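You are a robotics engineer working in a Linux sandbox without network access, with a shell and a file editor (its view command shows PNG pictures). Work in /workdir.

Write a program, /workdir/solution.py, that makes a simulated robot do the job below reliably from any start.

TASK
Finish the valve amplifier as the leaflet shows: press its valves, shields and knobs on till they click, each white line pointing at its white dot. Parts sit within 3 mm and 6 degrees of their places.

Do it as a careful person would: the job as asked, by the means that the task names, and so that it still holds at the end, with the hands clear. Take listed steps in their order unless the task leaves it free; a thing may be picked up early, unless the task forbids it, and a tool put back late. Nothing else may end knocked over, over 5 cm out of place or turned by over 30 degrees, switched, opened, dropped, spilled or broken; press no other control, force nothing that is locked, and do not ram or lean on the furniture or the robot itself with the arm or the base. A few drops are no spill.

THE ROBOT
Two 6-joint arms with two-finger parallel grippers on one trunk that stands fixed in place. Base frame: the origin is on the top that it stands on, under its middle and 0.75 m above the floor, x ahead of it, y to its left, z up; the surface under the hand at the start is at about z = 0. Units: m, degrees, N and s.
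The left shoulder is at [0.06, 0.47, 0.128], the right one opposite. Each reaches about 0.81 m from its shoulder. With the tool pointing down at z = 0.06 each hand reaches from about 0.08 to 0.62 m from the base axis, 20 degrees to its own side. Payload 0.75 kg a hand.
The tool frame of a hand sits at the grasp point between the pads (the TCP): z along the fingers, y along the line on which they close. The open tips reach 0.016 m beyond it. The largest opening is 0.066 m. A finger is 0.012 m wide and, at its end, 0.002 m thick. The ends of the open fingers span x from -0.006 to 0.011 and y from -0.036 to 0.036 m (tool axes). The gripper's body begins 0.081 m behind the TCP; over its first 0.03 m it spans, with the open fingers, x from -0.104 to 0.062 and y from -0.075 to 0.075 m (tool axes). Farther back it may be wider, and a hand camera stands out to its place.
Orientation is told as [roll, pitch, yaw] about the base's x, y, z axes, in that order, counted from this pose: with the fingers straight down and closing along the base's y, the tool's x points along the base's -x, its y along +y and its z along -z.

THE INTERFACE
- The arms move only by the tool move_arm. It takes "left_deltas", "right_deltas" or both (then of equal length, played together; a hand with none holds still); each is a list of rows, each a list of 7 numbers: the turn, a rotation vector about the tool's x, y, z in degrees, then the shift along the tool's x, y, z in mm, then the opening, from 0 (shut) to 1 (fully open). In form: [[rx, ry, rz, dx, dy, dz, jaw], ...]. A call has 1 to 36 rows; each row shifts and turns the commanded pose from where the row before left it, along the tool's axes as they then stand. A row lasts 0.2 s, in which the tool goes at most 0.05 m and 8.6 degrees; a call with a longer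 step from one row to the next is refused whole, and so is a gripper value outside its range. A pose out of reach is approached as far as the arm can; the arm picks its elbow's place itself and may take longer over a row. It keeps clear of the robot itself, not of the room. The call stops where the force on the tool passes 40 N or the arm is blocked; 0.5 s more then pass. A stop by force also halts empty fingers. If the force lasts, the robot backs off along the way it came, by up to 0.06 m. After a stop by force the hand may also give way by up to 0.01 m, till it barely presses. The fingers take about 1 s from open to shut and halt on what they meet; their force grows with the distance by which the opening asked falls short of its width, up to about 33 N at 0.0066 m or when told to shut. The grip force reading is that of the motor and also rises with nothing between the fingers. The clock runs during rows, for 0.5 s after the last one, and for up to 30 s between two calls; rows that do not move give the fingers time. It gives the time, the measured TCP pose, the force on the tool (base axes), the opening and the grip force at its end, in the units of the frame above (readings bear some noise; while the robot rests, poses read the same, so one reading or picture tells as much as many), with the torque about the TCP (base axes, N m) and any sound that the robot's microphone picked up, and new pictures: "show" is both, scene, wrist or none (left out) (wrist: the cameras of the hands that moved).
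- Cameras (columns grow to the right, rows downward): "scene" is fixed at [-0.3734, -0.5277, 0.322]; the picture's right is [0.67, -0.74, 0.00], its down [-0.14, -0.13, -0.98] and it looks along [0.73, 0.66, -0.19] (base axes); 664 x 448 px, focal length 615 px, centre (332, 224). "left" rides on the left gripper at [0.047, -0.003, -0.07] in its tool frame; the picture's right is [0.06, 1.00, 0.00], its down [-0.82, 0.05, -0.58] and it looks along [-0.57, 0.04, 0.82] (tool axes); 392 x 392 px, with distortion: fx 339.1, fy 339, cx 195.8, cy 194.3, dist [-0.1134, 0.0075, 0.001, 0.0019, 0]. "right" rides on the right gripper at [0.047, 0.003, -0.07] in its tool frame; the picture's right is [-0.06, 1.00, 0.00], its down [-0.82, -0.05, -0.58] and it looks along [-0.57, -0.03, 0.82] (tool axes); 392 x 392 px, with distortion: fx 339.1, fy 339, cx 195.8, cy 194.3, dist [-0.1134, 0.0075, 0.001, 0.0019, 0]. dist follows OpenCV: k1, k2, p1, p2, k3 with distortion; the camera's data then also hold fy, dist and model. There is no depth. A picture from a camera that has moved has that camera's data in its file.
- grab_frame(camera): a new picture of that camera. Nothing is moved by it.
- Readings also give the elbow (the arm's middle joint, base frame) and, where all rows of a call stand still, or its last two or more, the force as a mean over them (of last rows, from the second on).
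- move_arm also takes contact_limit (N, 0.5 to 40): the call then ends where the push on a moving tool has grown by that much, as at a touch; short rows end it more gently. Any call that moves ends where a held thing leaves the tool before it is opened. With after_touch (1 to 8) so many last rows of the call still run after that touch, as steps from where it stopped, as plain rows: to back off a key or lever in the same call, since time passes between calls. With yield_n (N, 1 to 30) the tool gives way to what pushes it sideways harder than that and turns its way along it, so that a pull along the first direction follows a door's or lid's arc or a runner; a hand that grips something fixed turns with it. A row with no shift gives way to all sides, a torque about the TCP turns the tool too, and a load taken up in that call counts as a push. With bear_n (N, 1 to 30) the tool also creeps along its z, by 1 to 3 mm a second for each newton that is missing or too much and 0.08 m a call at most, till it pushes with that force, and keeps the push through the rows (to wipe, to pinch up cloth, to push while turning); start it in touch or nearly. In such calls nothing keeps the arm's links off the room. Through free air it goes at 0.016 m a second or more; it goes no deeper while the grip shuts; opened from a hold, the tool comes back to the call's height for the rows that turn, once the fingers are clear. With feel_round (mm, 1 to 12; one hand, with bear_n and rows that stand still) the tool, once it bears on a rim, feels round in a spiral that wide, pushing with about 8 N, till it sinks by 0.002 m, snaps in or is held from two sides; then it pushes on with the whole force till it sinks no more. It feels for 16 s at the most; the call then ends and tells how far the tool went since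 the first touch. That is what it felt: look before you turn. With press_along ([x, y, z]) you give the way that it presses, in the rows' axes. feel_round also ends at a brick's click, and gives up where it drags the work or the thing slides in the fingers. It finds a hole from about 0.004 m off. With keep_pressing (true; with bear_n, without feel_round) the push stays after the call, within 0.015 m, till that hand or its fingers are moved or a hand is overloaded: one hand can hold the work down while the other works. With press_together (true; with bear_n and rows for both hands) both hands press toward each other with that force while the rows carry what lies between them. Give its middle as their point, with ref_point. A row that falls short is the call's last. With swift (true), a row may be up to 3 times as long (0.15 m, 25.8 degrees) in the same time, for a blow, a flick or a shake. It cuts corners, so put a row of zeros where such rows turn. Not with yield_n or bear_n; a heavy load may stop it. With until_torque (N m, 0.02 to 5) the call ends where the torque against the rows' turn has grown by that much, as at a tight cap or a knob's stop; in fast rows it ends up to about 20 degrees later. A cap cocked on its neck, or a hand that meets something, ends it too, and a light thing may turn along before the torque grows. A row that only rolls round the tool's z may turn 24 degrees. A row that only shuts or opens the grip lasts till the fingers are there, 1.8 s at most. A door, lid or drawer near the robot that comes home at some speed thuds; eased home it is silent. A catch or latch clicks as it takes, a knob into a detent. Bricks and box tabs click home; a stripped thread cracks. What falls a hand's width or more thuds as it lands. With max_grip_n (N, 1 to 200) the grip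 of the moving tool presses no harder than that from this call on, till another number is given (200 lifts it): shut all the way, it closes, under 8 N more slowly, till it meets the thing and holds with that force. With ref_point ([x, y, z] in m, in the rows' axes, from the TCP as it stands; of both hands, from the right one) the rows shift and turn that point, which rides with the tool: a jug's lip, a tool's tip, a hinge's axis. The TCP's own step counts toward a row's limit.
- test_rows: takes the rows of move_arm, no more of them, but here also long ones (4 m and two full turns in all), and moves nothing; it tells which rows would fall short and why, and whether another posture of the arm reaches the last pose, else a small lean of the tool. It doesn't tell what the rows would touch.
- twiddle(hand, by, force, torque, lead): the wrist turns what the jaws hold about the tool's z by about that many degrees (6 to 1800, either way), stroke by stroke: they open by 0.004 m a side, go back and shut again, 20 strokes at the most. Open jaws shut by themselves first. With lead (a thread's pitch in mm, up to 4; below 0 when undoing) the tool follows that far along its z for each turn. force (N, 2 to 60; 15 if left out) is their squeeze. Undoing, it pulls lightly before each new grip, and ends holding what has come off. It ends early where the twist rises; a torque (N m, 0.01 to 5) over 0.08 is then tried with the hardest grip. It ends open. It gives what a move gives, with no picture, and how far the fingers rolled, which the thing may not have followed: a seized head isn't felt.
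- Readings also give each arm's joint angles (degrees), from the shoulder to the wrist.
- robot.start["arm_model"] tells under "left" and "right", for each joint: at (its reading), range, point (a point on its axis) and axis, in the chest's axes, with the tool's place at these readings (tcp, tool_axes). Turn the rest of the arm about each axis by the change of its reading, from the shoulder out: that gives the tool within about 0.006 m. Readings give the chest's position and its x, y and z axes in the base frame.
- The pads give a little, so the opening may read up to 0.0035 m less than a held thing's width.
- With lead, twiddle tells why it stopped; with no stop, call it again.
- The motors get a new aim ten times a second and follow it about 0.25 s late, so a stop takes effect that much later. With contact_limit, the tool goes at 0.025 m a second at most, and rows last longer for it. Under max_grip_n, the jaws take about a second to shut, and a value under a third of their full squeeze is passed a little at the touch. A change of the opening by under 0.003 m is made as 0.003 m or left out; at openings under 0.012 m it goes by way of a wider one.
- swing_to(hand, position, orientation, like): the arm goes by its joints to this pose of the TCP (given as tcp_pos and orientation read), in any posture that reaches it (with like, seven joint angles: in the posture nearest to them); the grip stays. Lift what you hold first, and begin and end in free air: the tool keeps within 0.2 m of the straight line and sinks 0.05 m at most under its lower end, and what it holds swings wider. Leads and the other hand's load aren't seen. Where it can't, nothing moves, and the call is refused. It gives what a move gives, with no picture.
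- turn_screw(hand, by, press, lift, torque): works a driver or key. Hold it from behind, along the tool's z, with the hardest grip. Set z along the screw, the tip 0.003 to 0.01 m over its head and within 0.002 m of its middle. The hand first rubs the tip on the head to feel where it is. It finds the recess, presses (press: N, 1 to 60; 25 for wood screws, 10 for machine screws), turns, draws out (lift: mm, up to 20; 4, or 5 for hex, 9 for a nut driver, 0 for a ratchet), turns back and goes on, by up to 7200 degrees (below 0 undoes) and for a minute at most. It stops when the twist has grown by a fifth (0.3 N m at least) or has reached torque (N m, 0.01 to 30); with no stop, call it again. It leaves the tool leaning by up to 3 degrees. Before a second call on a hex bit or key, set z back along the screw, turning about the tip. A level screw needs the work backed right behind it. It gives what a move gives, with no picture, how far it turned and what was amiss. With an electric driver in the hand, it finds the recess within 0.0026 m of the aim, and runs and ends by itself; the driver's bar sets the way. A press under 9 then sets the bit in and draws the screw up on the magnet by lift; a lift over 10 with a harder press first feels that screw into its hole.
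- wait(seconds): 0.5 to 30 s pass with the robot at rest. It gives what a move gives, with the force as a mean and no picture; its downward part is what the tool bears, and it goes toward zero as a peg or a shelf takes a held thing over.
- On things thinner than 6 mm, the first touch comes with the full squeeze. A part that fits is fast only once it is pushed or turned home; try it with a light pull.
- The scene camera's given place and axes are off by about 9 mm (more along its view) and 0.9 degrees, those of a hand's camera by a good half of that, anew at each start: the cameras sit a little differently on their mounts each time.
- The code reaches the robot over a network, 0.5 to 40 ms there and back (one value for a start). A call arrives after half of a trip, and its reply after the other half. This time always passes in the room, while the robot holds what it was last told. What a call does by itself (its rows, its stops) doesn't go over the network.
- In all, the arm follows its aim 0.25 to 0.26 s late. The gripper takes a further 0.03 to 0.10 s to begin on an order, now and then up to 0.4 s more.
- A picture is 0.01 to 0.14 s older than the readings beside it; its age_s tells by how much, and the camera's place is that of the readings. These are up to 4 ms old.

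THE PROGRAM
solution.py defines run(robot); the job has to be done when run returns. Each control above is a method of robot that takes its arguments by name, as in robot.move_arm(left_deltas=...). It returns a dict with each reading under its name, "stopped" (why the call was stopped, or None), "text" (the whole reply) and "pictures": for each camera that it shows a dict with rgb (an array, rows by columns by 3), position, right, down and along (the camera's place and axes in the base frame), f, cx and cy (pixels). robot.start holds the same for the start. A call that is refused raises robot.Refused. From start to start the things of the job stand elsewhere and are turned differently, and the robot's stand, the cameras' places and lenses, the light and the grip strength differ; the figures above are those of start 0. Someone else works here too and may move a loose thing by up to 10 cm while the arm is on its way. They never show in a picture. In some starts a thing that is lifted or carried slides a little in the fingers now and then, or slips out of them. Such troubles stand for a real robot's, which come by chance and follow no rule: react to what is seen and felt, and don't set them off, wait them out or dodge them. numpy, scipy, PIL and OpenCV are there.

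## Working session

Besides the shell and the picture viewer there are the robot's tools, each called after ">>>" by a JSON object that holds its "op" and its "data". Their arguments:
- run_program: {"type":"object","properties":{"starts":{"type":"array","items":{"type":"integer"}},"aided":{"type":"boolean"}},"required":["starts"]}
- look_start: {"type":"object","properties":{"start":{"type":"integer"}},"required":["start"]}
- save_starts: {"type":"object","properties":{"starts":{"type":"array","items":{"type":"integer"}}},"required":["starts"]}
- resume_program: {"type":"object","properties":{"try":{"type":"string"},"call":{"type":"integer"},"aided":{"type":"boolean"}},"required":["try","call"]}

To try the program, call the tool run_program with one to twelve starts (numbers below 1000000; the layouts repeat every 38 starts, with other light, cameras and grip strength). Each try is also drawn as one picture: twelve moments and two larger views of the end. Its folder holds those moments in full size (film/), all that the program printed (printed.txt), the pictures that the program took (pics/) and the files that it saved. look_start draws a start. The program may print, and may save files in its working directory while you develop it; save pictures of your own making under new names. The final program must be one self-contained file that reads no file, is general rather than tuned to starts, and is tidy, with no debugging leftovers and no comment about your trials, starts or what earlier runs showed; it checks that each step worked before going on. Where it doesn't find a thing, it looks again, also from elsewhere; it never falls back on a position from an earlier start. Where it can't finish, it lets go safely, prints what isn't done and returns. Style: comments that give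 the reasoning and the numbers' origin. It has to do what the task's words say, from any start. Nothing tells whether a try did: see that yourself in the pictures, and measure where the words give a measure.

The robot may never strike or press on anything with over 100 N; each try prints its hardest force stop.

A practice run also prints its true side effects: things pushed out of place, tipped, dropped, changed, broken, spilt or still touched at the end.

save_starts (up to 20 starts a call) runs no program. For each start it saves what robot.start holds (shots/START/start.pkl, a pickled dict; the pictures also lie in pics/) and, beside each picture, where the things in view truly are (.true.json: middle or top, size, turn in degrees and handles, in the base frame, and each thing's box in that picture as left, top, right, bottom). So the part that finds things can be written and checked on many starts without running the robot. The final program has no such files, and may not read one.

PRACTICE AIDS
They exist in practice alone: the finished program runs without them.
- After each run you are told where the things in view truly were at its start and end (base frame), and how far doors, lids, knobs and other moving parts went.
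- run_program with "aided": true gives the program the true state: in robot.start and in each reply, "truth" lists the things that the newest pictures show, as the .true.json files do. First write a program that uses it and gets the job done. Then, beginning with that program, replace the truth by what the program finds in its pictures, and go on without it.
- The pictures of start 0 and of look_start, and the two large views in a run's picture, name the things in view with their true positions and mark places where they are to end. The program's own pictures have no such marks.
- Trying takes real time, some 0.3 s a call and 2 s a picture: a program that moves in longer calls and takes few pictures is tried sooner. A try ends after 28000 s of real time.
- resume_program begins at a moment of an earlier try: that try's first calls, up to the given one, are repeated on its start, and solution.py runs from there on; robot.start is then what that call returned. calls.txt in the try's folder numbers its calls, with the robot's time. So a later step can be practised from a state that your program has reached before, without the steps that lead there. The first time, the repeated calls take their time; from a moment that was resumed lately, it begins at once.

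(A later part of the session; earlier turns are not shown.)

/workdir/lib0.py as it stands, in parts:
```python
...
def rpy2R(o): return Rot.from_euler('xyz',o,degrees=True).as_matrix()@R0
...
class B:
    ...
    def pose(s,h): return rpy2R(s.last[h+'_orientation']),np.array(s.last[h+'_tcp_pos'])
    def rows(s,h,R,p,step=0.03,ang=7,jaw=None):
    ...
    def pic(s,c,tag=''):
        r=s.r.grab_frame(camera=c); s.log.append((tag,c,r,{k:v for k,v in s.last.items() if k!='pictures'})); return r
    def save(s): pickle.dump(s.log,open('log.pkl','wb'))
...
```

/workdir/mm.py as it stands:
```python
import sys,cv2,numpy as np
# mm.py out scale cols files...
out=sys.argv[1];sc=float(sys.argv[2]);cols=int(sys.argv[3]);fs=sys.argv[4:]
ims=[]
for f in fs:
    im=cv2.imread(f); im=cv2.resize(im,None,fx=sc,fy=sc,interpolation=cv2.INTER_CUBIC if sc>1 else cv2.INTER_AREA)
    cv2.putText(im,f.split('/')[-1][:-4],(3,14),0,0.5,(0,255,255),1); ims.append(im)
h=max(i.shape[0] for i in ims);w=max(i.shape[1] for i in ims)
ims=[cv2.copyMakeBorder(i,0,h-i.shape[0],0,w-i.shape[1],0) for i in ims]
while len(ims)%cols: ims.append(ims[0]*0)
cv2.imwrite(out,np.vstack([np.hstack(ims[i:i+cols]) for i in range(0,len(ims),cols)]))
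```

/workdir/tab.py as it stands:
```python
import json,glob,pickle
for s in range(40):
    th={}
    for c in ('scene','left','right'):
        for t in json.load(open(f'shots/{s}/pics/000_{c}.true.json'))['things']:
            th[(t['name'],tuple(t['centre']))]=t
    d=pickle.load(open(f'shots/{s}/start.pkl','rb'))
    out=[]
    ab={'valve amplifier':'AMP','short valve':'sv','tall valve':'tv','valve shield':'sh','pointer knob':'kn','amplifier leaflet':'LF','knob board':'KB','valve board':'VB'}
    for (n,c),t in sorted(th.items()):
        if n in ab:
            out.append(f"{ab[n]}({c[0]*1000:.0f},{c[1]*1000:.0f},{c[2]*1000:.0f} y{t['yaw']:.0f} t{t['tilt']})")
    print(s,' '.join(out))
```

View /workdir/v/a.png

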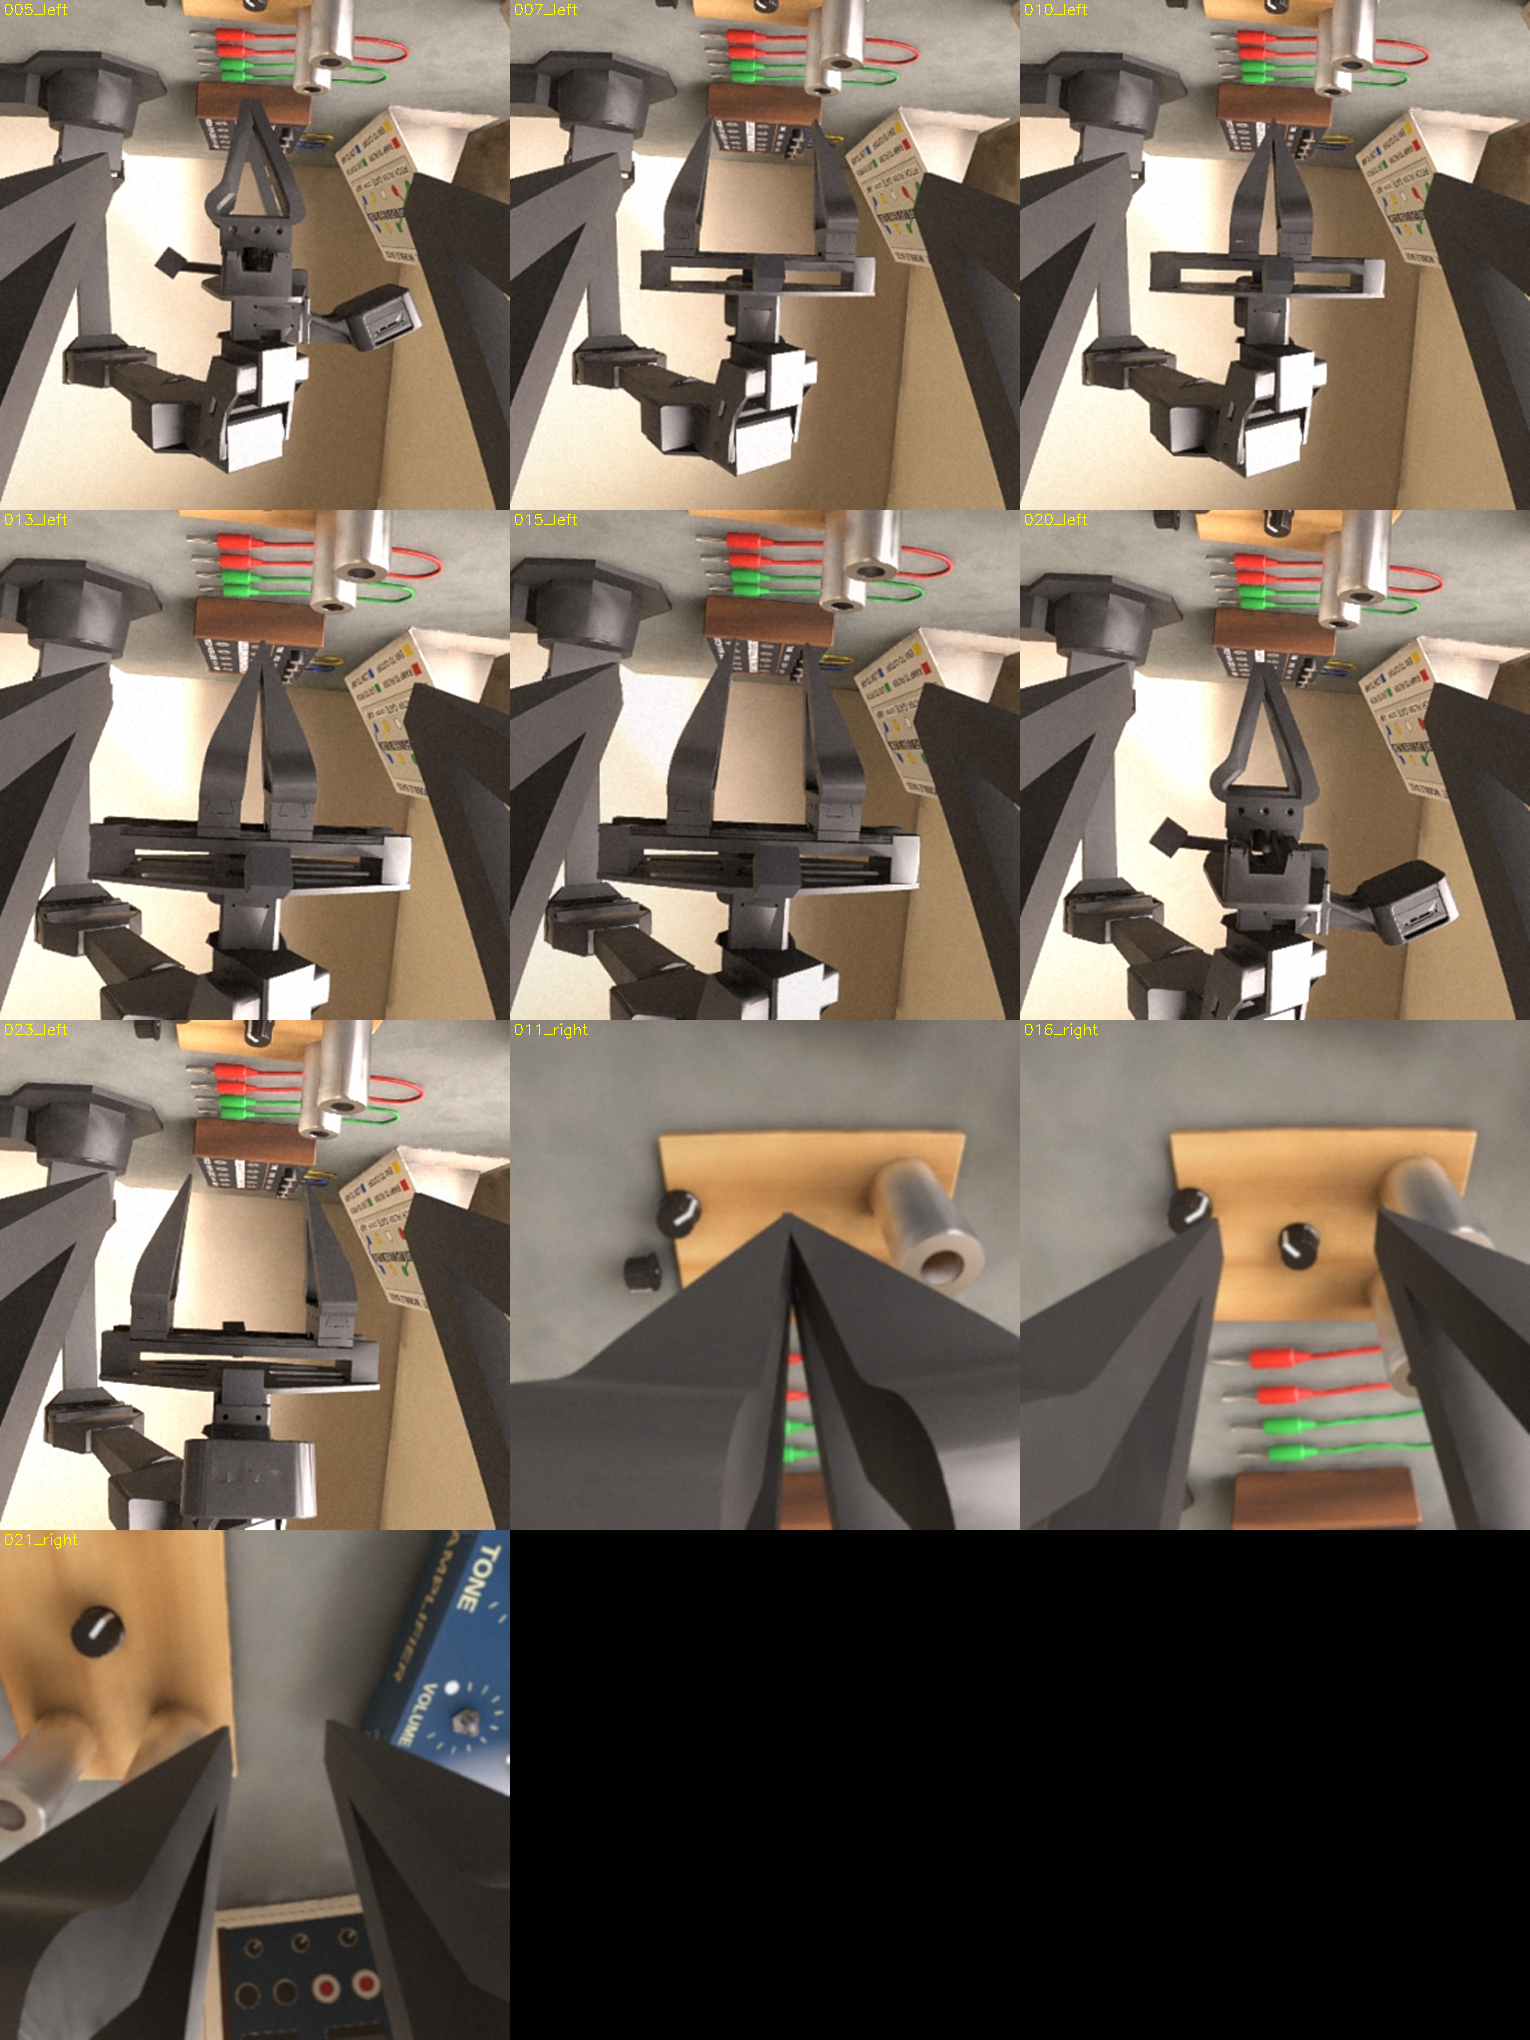

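```bash
cd /workdir
python3 - <<'E'
import pickle,numpy as np
for s in range(0,40,3):
    d=pickle.load(open(f'shots/{s}/start.pkl','rb'))
    m=d['arm_model']
    print(s,d['chest position'],m['left']['point'][1],m['right']['point'][1],d['left_tcp_pos'],d['right_tcp_pos'],d['left_width'],[ (p['f'],p['cx'],p['cy'],p.get('dist'),p['rgb'].shape) for c,p in d['pictures'].items() if c!='scene'][:1])
    from lib0 import *
    for h in('left','right'):
        R=rpy2R(d[h+'_orientation']);p=d['pictures'][h]
        print('    ',R.T@(p['position']-np.array(d[h+'_tcp_pos'])),R.T@p['along'],R.T@p['right'],end='')
    print()
E
cat > kin.py <<'E'
import numpy as np
from scipy.spatial.transform import Rotation as Rot
def Rx(a): c,s=np.cos(a),np.sin(a); return np.array([[1,0,0],[0,c,-s],[0,s,c]])
def Ry(a): c,s=np.cos(a),np.sin(a); return np.array([[c,0,s],[0,1,0],[-s,0,c]])
def Rz(a): c,s=np.cos(a),np.sin(a); return np.array([[c,-s,0],[s,c,0],[0,0,1]])
SH={'left':np.array([0.06,0.47,0.128]),'right':np.array([0.06,-0.47,0.128])}
SG={'left':np.array([-1,1,1,-1,1,-1.]),'right':np.array([1,1,1,1,1,1.])}
T0=np.array([[0,0,1],[0,1,0],[-1,0,0.]])
def q6of(j): return np.radians(np.array(j)[[0,1,3,4,5,6]])
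def fk(h,q,full=False):
    a=q*SG[h]
    R1=Rz(a[0]);R2=R1@Ry(a[1]);e=SH[h]+R2@[0.05955,0,0.3]
    R3=R2@Ry(a[2]-np.pi/2);w=e+R3@[0.3,0,0]
    R4=R3@Rx(a[3]);R5=R4@Ry(a[4]);R6=R5@Rx(a[5])
    if full: return (R1,R2,R3,R4,R5,R6),e,w
    return R6@T0,w+R6@[0.2,0,0]
def ik(h,R,p):
    w=p-0.2*R[:,2]-SH[h]; az=np.arctan2(w[1],w[0]); r=np.hypot(w[0],w[1]); d=np.hypot(r,w[2]); L=np.hypot(.3,.05955)
    if d>L+0.3-0.004: return None
    al=np.arccos((L*L+d*d-.09)/(2*L*d)); q2=np.arctan2(r,w[2])-al-np.arctan2(.05955,.3)
    q3=np.pi-np.arccos((L*L+.09-d*d)/(2*L*.3))+np.arctan2(.05955,.3)
    M=(Rz(az)@Ry(q2+q3-np.pi/2)).T@R@T0.T
    q5=np.arccos(np.clip(M[0,0],-1,1));q4=np.arctan2(M[1,0],-M[2,0]);q6=np.arctan2(M[0,1],M[0,2])
    return np.array([az,q2,q3,q4,q5,q6])*SG[h]
E
python3 - <<'E'
import pickle
from lib0 import *
from kin import *
for f in ['runs/004_start1/log.pkl','runs/005_start4/log.pkl']:
  for tag,c,r,l in pickle.load(open(f,'rb'))[::4]:
    for h in ('left','right'):
        q=q6of(l[h+'_joint angles']);R,p=fk(h,q);Rm=rpy2R(l[h+'_orientation'])
        print(h,(p-l[h+'_tcp_pos'])*1000,np.degrees(Rot.from_matrix(R@Rm.T).as_rotvec()),np.degrees(ik(h,R,p)-q))
E
```

```text
0 [-0.0, 0.0001, 0.1279] [0.06, 0.47, 0.0] [0.06, -0.47, 0.0] [0.2977, 0.191, 0.2722] [0.3448, -0.0756, 0.2403] 0.0659 [(339.1, 195.8, 194.3, array([-0.1134,  0.0075,  0.001 ,  0.0019,  0.    ]), (392, 392, 3))]
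     [ 0.0484 -0.0025 -0.0701] [-0.5744  0.0346  0.8179] [ 0.0593  0.9983 -0.0005]     [ 0.0467  0.0037 -0.0716] [-0.5745 -0.0356  0.8178] [-0.0604  0.9982  0.001 ]
3 [-0.0001, 0.0002, 0.1281] [0.06, 0.47, 0.0] [0.06, -0.47, 0.0] [0.3377, 0.2461, 0.2421] [0.2866, -0.0356, 0.2633] 0.066 [(339.1, 195.8, 194.3, array([-0.1134,  0.0075,  0.001 ,  0.0019,  0.    ]), (392, 392, 3))]
     [ 0.0476 -0.0015 -0.0704] [-0.5755  0.0347  0.8171] [0.0609 0.9981 0.0007]     [ 0.0462  0.0027 -0.0718] [-0.5752 -0.0332  0.8173] [-0.0586  0.9983 -0.0007]
6 [0.0, 0.0002, 0.1278] [0.06, 0.47, 0.0] [0.06, -0.47, 0.0] [0.3002, 0.187, 0.3014] [0.3373, -0.1029, 0.2414] 0.066 [(339.1, 195.8, 194.3, array([-0.1134,  0.0075,  0.001 ,  0.0019,  0.    ]), (392, 392, 3))]
     [ 0.0484 -0.0024 -0.0702] [-0.5744  0.0328  0.8179] [0.0583 0.9984 0.0009]     [ 0.0475  0.0034 -0.0713] [-0.5746 -0.0348  0.8177] [-0.06    0.9982  0.0004]
9 [0.0, 0.0002, 0.1279] [0.06, 0.47, 0.0] [0.06, -0.47, 0.0] [0.3023, 0.1836, 0.2426] [0.3393, -0.0956, 0.2411] 0.0661 [(339.1, 195.8, 194.3, array([-0.1134,  0.0075,  0.001 ,  0.0019,  0.    ]), (392, 392, 3))]
     [ 0.0478 -0.0019 -0.0704] [-0.5747  0.0358  0.8176] [ 0.0611  0.9981 -0.0008]     [ 0.0465  0.0029 -0.0714] [-0.5739 -0.0331  0.8183] [-0.0587  0.9982 -0.0006]
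12 [0.0001, 0.0001, 0.1281] [0.06, 0.47, 0.0] [0.06, -0.47, 0.0] [0.287, 0.0271, 0.2401] [0.285, -0.2092, 0.3218] 0.066 [(339.1, 195.8, 194.3, array([-0.1134,  0.0075,  0.001 ,  0.0019,  0.    ]), (392, 392, 3))]
     [ 0.0482 -0.0025 -0.0703] [-0.5736  0.0339  0.8185] [0.0606 0.9982 0.001 ]     [ 0.0469  0.0034 -0.0709] [-0.5733 -0.0351  0.8186] [-0.0593  0.9983  0.0013]
15 [0.0001, 0.0001, 0.1283] [0.06, 0.47, 0.0] [0.06, -0.47, 0.0] [0.3513, 0.2261, 0.2428] [0.3334, -0.1149, 0.2412] 0.066 [(339.1, 195.8, 194.3, array([-0.1134,  0.0075,  0.001 ,  0.0019,  0.    ]), (392, 392, 3))]
     [ 0.0461 -0.0027 -0.0704] [-0.5729  0.0353  0.819 ] [ 0.0604  0.9982 -0.0008]     [ 0.0473  0.002  -0.0713] [-0.5736 -0.0325  0.8185] [-0.0588  0.9983 -0.0016]
18 [-0.0001, -0.0, 0.128] [0.06, 0.47, 0.0] [0.06, -0.47, 0.0] [0.3141, 0.1606, 0.2416] [0.331, -0.1237, 0.263] 0.0659 [(339.1, 195.8, 194.3, array([-0.1134,  0.0075,  0.001 ,  0.0019,  0.    ]), (392, 392, 3))]
     [ 0.0468 -0.0037 -0.0705] [-0.574   0.0343  0.8181] [0.0603 0.9982 0.0004]     [ 0.0484  0.0025 -0.0705] [-0.5731 -0.0339  0.8187] [-0.0587  0.9983  0.0002]
21 [-0.0, -0.0, 0.1281] [0.06, 0.47, 0.0] [0.06, -0.47, 0.0] [0.3238, 0.1399, 0.2409] [0.3373, -0.1042, 0.2404] 0.066 [(339.1, 195.8, 194.3, array([-0.1134,  0.0075,  0.001 ,  0.0019,  0.    ]), (392, 392, 3))]
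     [ 0.0474 -0.0035 -0.0704] [-0.5739  0.0347  0.8181] [ 0.0591  0.9983 -0.0009]     [ 0.0482  0.0031 -0.0714] [-0.5741 -0.0347  0.818 ] [-0.06    0.9982  0.0001]
24 [0.0, -0.0, 0.128] [0.06, 0.47, 0.0] [0.06, -0.47, 0.0] [0.319, 0.1516, 0.2424] [0.3316, -0.1195, 0.2419] 0.0661 [(339.1, 195.8, 194.3, array([-0.1134,  0.0075,  0.001 ,  0.0019,  0.    ]), (392, 392, 3))]
     [ 0.0467 -0.0035 -0.0703] [-0.5762  0.0334  0.8166] [0.0602 0.9981 0.0017]     [ 0.0477  0.0026 -0.0711] [-0.5751 -0.0357  0.8173] [-0.059   0.9983  0.0021]
27 [0.0001, -0.0, 0.1281] [0.06, 0.47, 0.0] [0.06, -0.47, 0.0] [0.3472, 0.0611, 0.2397] [0.3206, -0.2684, 0.3036] 0.0661 [(339.1, 195.8, 194.3, array([-0.1134,  0.0075,  0.001 ,  0.0019,  0.    ]), (392, 392, 3))]
     [ 0.048  -0.0022 -0.0702] [-0.5727  0.0352  0.819 ] [ 0.0598  0.9982 -0.0011]     [ 0.0467  0.0034 -0.0713] [-0.5731 -0.035   0.8188] [-0.0601  0.9982  0.0007]
30 [0.0003, 0.0002, 0.1282] [0.06, 0.47, 0.0] [0.06, -0.47, 0.0] [0.3474, 0.232, 0.243] [0.3381, -0.1013, 0.2416] 0.066 [(339.1, 195.8, 194.3, array([-0.1134,  0.0075,  0.001 ,  0.0019,  0.    ]), (392, 392, 3))]
     [ 0.0478 -0.0039 -0.0706] [-0.5741  0.0348  0.8181] [ 0.0591  0.9982 -0.001 ]     [ 0.0479  0.0031 -0.0713] [-0.5737 -0.0344  0.8184] [-0.0615  0.9981 -0.0011]
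33 [-0.0, -0.0001, 0.1281] [0.06, 0.47, 0.0] [0.06, -0.47, 0.0] [0.3453, 0.2358, 0.242] [0.3367, -0.1054, 0.2402] 0.0659 [(339.1, 195.8, 194.3, array([-0.1134,  0.0075,  0.001 ,  0.0019,  0.    ]), (392, 392, 3))]
     [ 0.0479 -0.0021 -0.07  ] [-0.5731  0.0357  0.8187] [ 0.0611  0.998  -0.0008]     [ 0.0471  0.0031 -0.0713] [-0.5735 -0.0332  0.8185] [-0.0585  0.9983 -0.0005]
36 [0.0002, 0.0, 0.128] [0.06, 0.47, 0.0] [0.06, -0.47, 0.0] [0.3792, 0.4592, 0.2869] [0.3955, -0.4703, 0.2035] 0.0659 [(339.1, 195.8, 194.3, array([-0.1134,  0.0075,  0.001 ,  0.0019,  0.    ]), (392, 392, 3))]
     [ 0.0481 -0.0029 -0.0701] [-0.5737  0.033   0.8183] [0.0589 0.9983 0.001 ]     [ 0.0474  0.0033 -0.0715] [-0.5748 -0.036   0.8175] [-0.0615  0.9981  0.0007]
39 [-0.0002, -0.0, 0.1281] [0.06, 0.47, 0.0] [0.06, -0.47, 0.0] [0.3211, 0.1465, 0.2414] [0.266, -0.1124, 0.2861] 0.0659 [(339.1, 195.8, 194.3, array([-0.1134,  0.0075,  0.001 ,  0.0019,  0.    ]), (392, 392, 3))]
     [ 0.0461 -0.0031 -0.0705] [-0.5721  0.0337  0.8195] [ 0.0585  0.9983 -0.0002]     [ 0.0478  0.002  -0.0716] [-0.5728 -0.0357  0.8189] [-0.0612  0.9982  0.0006]
left [-0.7354 -0.2237 -0.3991] [ 0.0149  0.1696 -0.0416] [ 0.  0.  0. -0. -0. -0.]
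right [ 0.0011 -0.2073 -0.2833] [-0.0648  0.0359  0.0043] [-0. -0.  0. -0.  0. -0.]
left [-0.0449  0.0708 -0.3301] [ 0.1174  0.0263 -0.0565] [ 0.  0. -0.  0.  0. -0.]
right [ 0.1084 -0.2659 -0.2379] [-0.0648  0.0359  0.0043] [ 0.  0. -0. -0.  0.  0.]
left [0.2699 0.4231 0.0308] [ 0.0154 -0.0345  0.0031] [ 0.  0.  0.  0. -0.  0.]
right [ 0.1733 -0.1893 -0.4962] [0.003  0.062  0.0041] [-0. -0.  0.  0.  0. -0.]
left [-0.1203 -0.139  -0.0775] [ 0.0321 -0.0102 -0.0711] [ 0. -0.  0. -0.  0.  0.]
right [ 0.121   0.0717 -0.4317] [-0.0296 -0.0115  0.0046] [ 0.  0. -0. -0.  0.  0.]
left [ 0.2215 -0.4122 -0.3861] [-0.0316  0.0744 -0.0701] [ 0. -0. -0.  0.  0.  0.]
right [ 0.307  -0.0575  0.1335] [ 0.0279 -0.0391  0.0514] [-0.  0. -0.  0.  0. -0.]
left [ 0.1334  0.0721 -0.1768] [-0.0171 -0.0014 -0.025 ] [ 0.  0. -0. -0.  0.  0.]
right [-0.0326 -0.1898 -0.3818] [0.0142 0.0833 0.098 ] [ 0.  0. -0.  0. -0.  0.]
left [ 0.4244 -0.036   0.1169] [ 0.0423 -0.0819  0.0258] [ 0.  0. -0. -0.  0.  0.]
right [-0.0671 -0.1495 -0.5317] [ 0.0269 -0.0102  0.0114] [-0.  0. -0.  0. -0.  0.]
left [-0.3922 -0.3425  0.0717] [ 0.0062 -0.0351 -0.1005] [ 0. -0.  0. -0.  0.  0.]
right [-0.0528 -0.0126 -0.3385] [0.0257 0.0864 0.0094] [ 0.  0.  0.  0. -0.  0.]
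```

```bash
cd /workdir; cat > lib1.py <<'E'
LIM=np.radians([[-170,170],[-100,68],[6,174],[-170,170],[12,122],[-170,170]])
CAMP={'left':np.array([0.0474,-0.003,-0.0703]),'right':np.array([0.0474,0.003,-0.0713])}
def camR(h):
    s=1 if h=='left' else -1
    a=np.array([-0.5739,0.0345*s,0.8182]);r=np.array([0.06*s,0.9982,0]);a/=np.linalg.norm(a);r-=a*(r@a);r/=np.linalg.norm(r)
    return np.c_[r,np.cross(a,r),a]
def inlim(q): return q is not None and np.all(q>LIM[:,0]) and np.all(q<LIM[:,1])
HP=np.array([[0,.036,.016],[0,-.036,.016],[.06,0,-.07],[-.104,.03,-.095],[-.104,-.03,-.095],[.03,.075,-.081],[.03,-.075,-.081],[-.03,.075,-.081],[-.03,-.075,-.081],[0,0,-.2]])
class J(B):
    def q(s,h): return q6of(s.last[h+'_joint angles'])
    def goq(s,h,q,rest=1,jaw=None,**kw):
        q0=ik(h,*s.cmd[h]); 
        if q0 is None: q0=s.q(h)
        n=int(np.ceil(np.abs(q-q0).max()/np.radians(5)))+1; rows=[]
        for i in range(1,n+1): rows+=s.rows(h,*fk(h,q0+(q-q0)*i/n),step=0.045,ang=8.4,jaw=jaw)
        rows+=[[0,0,0,0,0,0,s.jaw[h]]]*rest
        for i in range(0,len(rows),36):
            s.last=s.r.move_arm(**{h+'_deltas':rows[i:i+36]},**kw)
            if s.last['stopped'] or 'out of reach' in s.last['text']: print('!!',s.last['text']); s.cmd[h]=s.pose(h); return
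    def pathok(s,h,q,zmin=0.125,xmax=0.46):
        q0=s.q(h)
        for t in np.linspace(0.1,1,10):
            R,p=fk(h,q0+(q-q0)*t);P=p+HP@R.T
            if P[:,2].min()<zmin or (P[:,0]-np.maximum(P[:,2],0)*0.3).max()>xmax or np.hypot(P[:,0],P[:,1]).min()<0.13: return False
        return True
def viewpose(h,c,tgt,roll):
    a=tgt-c;a/=np.linalg.norm(a);r=np.array([np.cos(roll),np.sin(roll),0]);r-=a*(r@a);r/=np.linalg.norm(r)
    R=np.c_[r,np.cross(a,r),a]@camR(h).T
    return R,c-R@CAMP[h]
E
cat > e3.py <<'E'
def run(robot):
    b=J(robot); rng=np.random.default_rng(int(robot.start['left_tcp_pos'][0]*1e4))
    amp=[t for t in robot.start['truth'] if t['name']=='valve amplifier'][0]; print(amp)
    A=np.array(amp['centre'])
    park={'left':np.radians([0,-30,100,0,105,0]),'right':np.radians([0,-30,100,0,105,0])}
    for h in park: b.goq(h,park[h])
    for h in ('left','right'):
        n=0
        while n<24:
            d=rng.uniform(0.16,0.30); el=np.radians(rng.uniform(0,40)); az=rng.uniform(0,6.28)
            tgt=A+[rng.uniform(-.03,.03),rng.uniform(-.03,.03),0]
            c=tgt+d*np.array([np.sin(el)*np.cos(az),np.sin(el)*np.sin(az),np.cos(el)])
            R,p=viewpose(h,c,tgt,rng.uniform(0,6.28)); q=ik(h,R,p)
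            if not inlim(q) or abs(q[3])>1.9 or not b.pathok(h,q): continue
            b.goq(h,q,rest=2); b.pic(h,np.degrees(q)); n+=1
        b.goq(h,park[h])
    b.save()
E
cat lib0.py kin.py lib1.py e3.py > solution.py
```

```text
(no output)
```

>>> {"op": "run_program", "data": {"starts": [1,2,4], "aided": true}}

```text
start 1: the program ran to its end; ended at 279 s after 113 calls; force stops 0; side effects: none; picture: runs/006_start1/film.png
truly, at the start (base frame, m): valve amplifier middle [0.305, 0.05, 0.051], turned -90.0 degrees; short valve middle [0.218, 0.381, 0.015], turned 97.0 degrees; short valve middle [0.279, 0.187, 0.015], turned -82.0 degrees; tall valve middle [0.33, 0.296, 0.058], turned -90.0 degrees; tall valve middle [0.345, 0.18, 0.049], turned 75.0 degrees; valve shield middle [0.373, -0.128, 0.026], turned 3.0 degrees; valve shield middle [0.319, -0.218, 0.027], turned 65.0 degrees; pointer knob middle [0.232, -0.122, 0.017], turned -92.0 degrees; pointer knob middle [0.285, -0.084, 0.011], turned 177.0 degrees; pointer knob middle [0.207, -0.188, 0.017], turned -43.0 degrees; knob board middle [0.286, -0.163, 0.004], turned -92.0 degrees; valve board middle [0.295, 0.265, 0.012], turned -90.0 degrees; red plug middle [0.262, -0.291, 0.007], turned 90.0 degrees; amplifier leaflet middle [0.574, 0.167, 0.133], turned -87.0 degrees; red patch lead middle [0.391, -0.312, 0.003]; red plug middle [0.262, -0.333, 0.007], turned 90.0 degrees
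truly, at the end (base frame, m): valve amplifier middle [0.305, 0.05, 0.051], turned -90.0 degrees; short valve middle [0.218, 0.381, 0.015], turned 97.0 degrees; short valve middle [0.279, 0.187, 0.015], turned -82.0 degrees; tall valve middle [0.33, 0.296, 0.058], turned -90.0 degrees; tall valve middle [0.345, 0.18, 0.049], turned 75.0 degrees; valve shield middle [0.373, -0.128, 0.026], turned 3.0 degrees; valve shield middle [0.319, -0.218, 0.027], turned 65.0 degrees; pointer knob middle [0.232, -0.122, 0.017], turned -92.0 degrees; pointer knob middle [0.285, -0.084, 0.011], turned 177.0 degrees; pointer knob middle [0.207, -0.188, 0.017], turned -43.0 degrees; synthesizer tune knob middle [0.358, -0.496, 0.064], turned to 135.0 degrees (shut 0.0, open 270.0); synthesizer speed knob middle [0.358, -0.552, 0.064], turned to 135.0 degrees (shut 0.0, open 270.0); synthesizer decay knob middle [0.358, -0.608, 0.064], turned to 135.0 degrees (shut 0.0, open 270.0); patch synthesizer middle [0.302, -0.58, 0.029], turned -90.0 degrees; green plug middle [0.262, -0.416, 0.007], turned 90.0 degrees; orange t-shirt middle [0.385, 0.519, 0.034], its own corners (two of the hem, then the upper outer ends) [[0.464, 0.523, 0.001], [0.394, 0.511, 0.001], [0.331, 0.614, 0.001], [0.438, 0.457, 0.001]], the middle of its top edge [0.304, 0.531, 0.01], 17% lying open
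truly, parts that move: synthesizer tune knob turns from 0 (shut) to 270 (open) degrees: 135 at the start, 135 to 135 on the way, 135 at the end; synthesizer speed knob turns from 0 (shut) to 270 (open) degrees: 135 at the start, 135 to 135 on the way, 135 at the end; synthesizer decay knob turns from 0 (shut) to 270 (open) degrees: 135 at the start, 135 to 135 on the way, 135 at the end
nt angles: [76.7, -28.9, 0.0, 141.0, -88.5, 36.9, -75.1]
left_elbow: [0.0388, 0.5602, 0.419]
left hand out of reach, approached as far as the arm can: row 2 (row 2: the arm would meet the robot's body; short by 0.012 m and 4.0 degrees)
right_tcp_pos: [0.2623, -0.4717, 0.319]
right_orientation: [1.1, -5.0, -0.3]
right_ft_force: [3.5, 1.7, 2.3]
right_ft_torque: [-0.03, -0.11, -0.03]
right_width: 0.0659
right_grip_force: 0.1
right_joint angles: [-1.7, -29.9, 0.0, 100.4, 1.3, 104.6, -1.2]
right_elbow: [-0.0379, -0.467, 0.418]
left joints allow a turn about the tool's z of: [100.0, -250.0]
chest position: [-0.0001, 0.0, 0.128]
chest axes: [[1.0, 0.0, 0.0], [0.0, 1.0, 0.0], [0.0, 0.0, 1.0]]
!! clock: 102.8
left_tcp_pos: [0.2809, 0.0411, 0.1719]
left_orientation: [-4.1, 35.1, -178.7]
left_ft_force: [-0.1, -2.2, 3.1]
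left_ft_torque: [0.12, 0.13, 0.09]
left_width: 0.0659
left_grip_force: 0.1
left_joint angles: [76.6, 21.0, 0.0, 79.0, -36.0, 79.0, -94.1]
left_elbow: [0.0981, 0.311, 0.3869]
left hand out of reach, approached as far as the arm can: row 7 (row 7: the arm would meet the robot's body; short by 0.016 m and 6.0 degrees)
right_tcp_pos: [0.2602, -0.4719, 0.319]
right_orientation: [1.2, -4.9, -0.3]
right_ft_force: [0.8, 0.2, 0.7]
right_ft_torque: [-0.02, -0.02, -0.02]
right_width: 0.0659
right_grip_force: 0.1
right_joint angles: [-1.9, -30.2, 0.0, 100.6, 1.4, 104.8, -1.2]
right_elbow: [-0.0389, -0.4668, 0.4171]
left joints allow a turn about the tool's z of: [80.0, -270.0]
chest position: [-0.0001, 0.0, 0.128]
chest axes: [[1.0, 0.0, 0.0], [0.0, 1.0, 0.0], [0.0, 0.0, 1.0]]
!! clock: 218.7
left_tcp_pos: [0.2599, 0.471, 0.3207]
left_orientation: [-0.9, -5.1, -0.1]
left_ft_force: [0.2, -0.9, 1.1]
left_ft_torque: [0.01, -0.04, 0.01]
left_width: 0.0659
left_grip_force: 0.1
left_joint angles: [-1.4, -30.2, 0.0, 100.3, 1.1, 104.9, -1.3]
left_elbow: [-0.0399, 0.4677, 0.4171]
right_tcp_pos: [0.2918, 0.001, 0.188]
right_orientation: [-23.8, 28.0, 116.1]
right_ft_force: [3.9, 17.3, 3.8]
right_ft_torque: [-0.17, 0.15, -0.15]
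right_width: 0.0659
right_grip_force: 0.1
right_joint angles: [76.7, 36.7, 0.0, 50.1, -36.1, 96.9, -48.8]
right_elbow: [0.1121, -0.249, 0.333]
right hand out of reach, approached as far as the arm can: row 7 (row 7: the arm would meet the robot's body; short by 0.003 m and 6.0 degrees)
right joints allow a turn about the tool's z of: [220.0, -120.0]
chest position: [-0.0001, 0.0, 0.128]
chest axes: [[1.0, 0.0, 0.0], [0.0, 1.0, 0.0], [0.0, 0.0, 1.0]]

start 2: the program ran to its end; ended at 263 s after 110 calls; force stops 0; side effects: none; picture: runs/006_start2/film.png
truly, at the start (base frame, m): valve amplifier middle [0.313, 0.022, 0.051], turned -180.0 degrees; short valve middle [0.242, 0.382, 0.015], turned 179.0 degrees; short valve middle [0.255, 0.185, 0.02], turned -49.0 degrees; tall valve middle [0.471, 0.342, 0.015], turned 5.0 degrees; tall valve middle [0.366, 0.129, 0.015], turned 90.0 degrees; valve shield middle [0.345, -0.128, 0.046], turned -90.0 degrees; valve shield middle [0.323, -0.192, 0.027], turned 87.0 degrees; pointer knob middle [0.198, -0.164, 0.011], turned -89.0 degrees; pointer knob middle [0.283, -0.146, 0.017], turned 170.0 degrees; pointer knob middle [0.262, -0.198, 0.017], turned 89.0 degrees; knob board middle [0.295, -0.162, 0.004], turned -90.0 degrees; valve board middle [0.295, 0.265, 0.012], turned -90.0 degrees; amplifier leaflet middle [0.578, 0.03, 0.133], turned -84.0 degrees; red plug middle [0.262, -0.291, 0.007], turned 90.0 degrees; red patch lead middle [0.392, -0.312, 0.003]; green patch lead middle [0.392, -0.394, 0.003]
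truly, at the end (base frame, m): valve amplifier middle [0.313, 0.022, 0.051], turned -180.0 degrees; short valve middle [0.242, 0.382, 0.015], turned 179.0 degrees; short valve middle [0.255, 0.185, 0.02], turned -49.0 degrees; tall valve middle [0.471, 0.342, 0.015], turned 5.0 degrees; tall valve middle [0.366, 0.129, 0.015], turned 90.0 degrees; valve shield middle [0.345, -0.128, 0.046], turned -90.0 degrees; valve shield middle [0.323, -0.192, 0.027], turned 87.0 degrees; pointer knob middle [0.198, -0.164, 0.011], turned -89.0 degrees; pointer knob middle [0.283, -0.146, 0.017], turned 170.0 degrees; pointer knob middle [0.262, -0.198, 0.017], turned 89.0 degrees; synthesizer tune knob middle [0.358, -0.496, 0.064], turned to 135.0 degrees (shut 0.0, open 270.0); synthesizer speed knob middle [0.358, -0.552, 0.064], turned to 135.0 degrees (shut 0.0, open 270.0); synthesizer decay knob middle [0.358, -0.608, 0.064], turned to 135.0 degrees (shut 0.0, open 270.0); patch synthesizer middle [0.302, -0.58, 0.029], turned -90.0 degrees; green plug middle [0.262, -0.416, 0.007], turned 90.0 degrees; orange t-shirt middle [0.384, 0.519, 0.034], its own corners (two of the hem, then the upper outer ends) [[0.464, 0.523, 0.001], [0.393, 0.511, 0.001], [0.331, 0.614, 0.001], [0.438, 0.458, 0.001]], the middle of its top edge [0.304, 0.531, 0.01], 17% lying open
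truly, parts that move: synthesizer tune knob turns from 0 (shut) to 270 (open) degrees: 135 at the start, 135 to 135 on the way, 135 at the end; synthesizer speed knob turns from 0 (shut) to 270 (open) degrees: 135 at the start, 135 to 135 on the way, 135 at the end; synthesizer decay knob turns from 0 (shut) to 270 (open) degrees: 135 at the start, 135 to 135 on the way, 135 at the end
{'name': 'valve amplifier', 'centre': [0.313, 0.022, 0.051], 'size': [0.222, 0.184, 0.102], 'yaw': -180.0, 'tilt': 0, 'foot_top_z': [0.0, 0.102]}
!! clock: 149.3
left_tcp_pos: [0.2598, 0.4712, 0.3208]
left_orientation: [-0.9, -5.1, 0.2]
left_ft_force: [2.4, 0.2, 0.8]
left_ft_torque: [-0.03, -0.09, 0.03]
left_width: 0.066
left_grip_force: 0.0
left_joint angles: [-1.3, -30.2, 0.0, 100.2, 1.0, 105.0, -0.9]
left_elbow: [-0.0389, 0.4679, 0.4171]
right_tcp_pos: [0.2724, 0.0146, 0.1934]
right_orientation: [-4.0, 42.8, -153.6]
right_ft_force: [3.0, 11.4, 0.3]
right_ft_torque: [-0.12, 0.08, -0.12]
right_width: 0.066
right_grip_force: 0.0
right_joint angles: [76.7, 14.0, 0.0, 88.6, -38.2, 50.6, -113.6]
right_elbow: [0.09, -0.343, 0.4052]
right hand out of reach, approached as far as the arm can: row 7 (row 7: the arm would meet the robot's body; short by 0.004 m and 7.0 degrees)
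right joints allow a turn about the tool's z of: [290.0, 0.0]
chest position: [0.0002, -0.0, 0.128]
chest axes: [[1.0, 0.0, 0.0], [0.0, 1.0, 0.0], [0.0, 0.0, 1.0]]
!! clock: 223.5
left_tcp_pos: [0.2589, 0.4714, 0.3211]
left_orientation: [-0.8, -5.1, 0.3]
left_ft_force: [0.5, 0.3, -0.7]
left_ft_torque: [0.01, 0.02, -0.02]
left_width: 0.066
left_grip_force: 0.1
left_joint angles: [-1.3, -30.4, 0.0, 100.3, 0.9, 105.1, -0.9]
left_elbow: [-0.0409, 0.468, 0.417]
right_tcp_pos: [0.2657, -0.0169, 0.2514]
right_orientation: [1.9, 40.1, -148.6]
right_ft_force: [-0.6, -1.8, -2.6]
right_ft_torque: [-0.12, -0.05, -0.06]
right_width: 0.066
right_grip_force: 0.0
right_joint angles: [76.7, 8.4, 0.0, 83.9, -32.9, 62.6, -125.1]
right_elbow: [0.0839, -0.3701, 0.4158]
right hand out of reach, approached as far as the arm can: row 10 (row 10: the arm would meet the robot's body; short by 0.013 m and 6.0 degrees)
right joints allow a turn about the tool's z of: [300.0, -50.0]
chest position: [0.0002, -0.0, 0.128]
chest axes: [[1.0, 0.0, 0.0], [0.0, 1.0, 0.0], [0.0, 0.0, 1.0]]

start 4: the program ran to its end; ended at 274 s after 110 calls; force stops 0; side effects: none; picture: runs/006_start4/film.png
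truly, at the start (base frame, m): valve amplifier middle [0.306, 0.058, 0.051], turned -19.0 degrees; short valve middle [0.26, 0.296, 0.045], turned -90.0 degrees; short valve middle [0.26, 0.234, 0.045], turned -90.0 degrees; tall valve middle [0.33, 0.296, 0.058], turned -90.0 degrees; tall valve middle [0.33, 0.234, 0.058], turned -90.0 degrees; valve shield middle [0.361, -0.161, 0.046], turned -94.0 degrees; valve shield middle [0.356, -0.229, 0.046], turned -94.0 degrees; pointer knob middle [0.237, -0.163, 0.017], turned 163.0 degrees; pointer knob middle [0.297, -0.191, 0.017], turned -94.0 degrees; pointer knob middle [0.205, -0.204, 0.011], turned 89.0 degrees; knob board middle [0.309, -0.192, 0.004], turned -94.0 degrees; valve board middle [0.295, 0.265, 0.012], turned -90.0 degrees; amplifier leaflet middle [0.595, 0.032, 0.133], turned -85.0 degrees; red plug middle [0.262, -0.291, 0.007], turned 90.0 degrees; red patch lead middle [0.392, -0.312, 0.003]; red plug middle [0.262, -0.333, 0.007], turned 90.0 degrees
truly, at the end (base frame, m): valve amplifier middle [0.306, 0.058, 0.051], turned -19.0 degrees; short valve middle [0.26, 0.296, 0.045], turned -90.0 degrees; short valve middle [0.26, 0.234, 0.045], turned -90.0 degrees; tall valve middle [0.33, 0.296, 0.058], turned -90.0 degrees; tall valve middle [0.33, 0.234, 0.058], turned -90.0 degrees; valve shield middle [0.361, -0.161, 0.046], turned -94.0 degrees; valve shield middle [0.356, -0.229, 0.046], turned -94.0 degrees; pointer knob middle [0.237, -0.163, 0.017], turned 163.0 degrees; pointer knob middle [0.297, -0.191, 0.017], turned -94.0 degrees; pointer knob middle [0.205, -0.204, 0.011], turned 89.0 degrees; synthesizer tune knob middle [0.358, -0.496, 0.064], turned to 135.0 degrees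 (shut 0.0, open 270.0); synthesizer speed knob middle [0.358, -0.552, 0.064], turned to 135.0 degrees (shut 0.0, open 270.0); synthesizer decay knob middle [0.358, -0.608, 0.064], turned to 135.0 degrees (shut 0.0, open 270.0); patch synthesizer middle [0.302, -0.58, 0.029], turned -90.0 degrees; green plug middle [0.262, -0.416, 0.007], turned 90.0 degrees; green plug middle [0.262, -0.374, 0.007], turned 90.0 degrees
truly, parts that move: synthesizer tune knob turns from 0 (shut) to 270 (open) degrees: 135 at the start, 135 to 135 on the way, 135 at the end; synthesizer speed knob turns from 0 (shut) to 270 (open) degrees: 135 at the start, 135 to 135 on the way, 135 at the end; synthesizer decay knob turns from 0 (shut) to 270 (open) degrees: 135 at the start, 135 to 135 on the way, 135 at the end
{'name': 'valve amplifier', 'centre': [0.306, 0.058, 0.051], 'size': [0.222, 0.184, 0.102], 'yaw': -19.0, 'tilt': 0, 'foot_top_z': [0.0, 0.102]}
!! clock: 199.7
left_tcp_pos: [0.2606, 0.4703, 0.32]
left_orientation: [-0.8, -5.2, -0.1]
left_ft_force: [0.4, -0.2, 0.0]
left_ft_torque: [0.04, 0.0, 0.0]
left_width: 0.0659
left_grip_force: 0.0
left_joint angles: [-1.0, -30.3, 0.0, 100.4, 0.9, 104.7, -0.9]
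left_elbow: [-0.0399, 0.4678, 0.4169]
right_tcp_pos: [0.2851, 0.0711, 0.2254]
right_orientation: [17.2, 32.0, -126.6]
right_ft_force: [-2.3, -12.8, -5.4]
right_ft_torque: [0.16, 0.05, 0.13]
right_width: 0.0659
right_grip_force: 0.1
right_joint angles: [76.7, 32.5, 0.0, 50.2, -29.1, 75.9, -150.0]
right_elbow: [0.109, -0.264, 0.349]
right hand out of reach, approached as far as the arm can: row 6 (row 6: the arm would meet the robot's body; short by 0.006 m and 2.0 degrees)
right joints allow a turn about the tool's z of: [320.0, -20.0]
chest position: [-0.0002, 0.0001, 0.1282]
chest axes: [[1.0, 0.0, 0.0], [0.0, 1.0, 0.0], [0.0, 0.0, 1.0]]
```

```bash
cd /workdir; ls runs; p=$(ls -d runs/*_start2 | tail -1)/pics; python3 mm.py v/a.png 0.8 5 $(ls $p/*_left.png | tail -n +2 | head -10) $(ls $p/*_right.png | tail -n +2 | head -10)
```

```text
002_start1
004_start1
005_start4
006_start1
006_start2
006_start4
```

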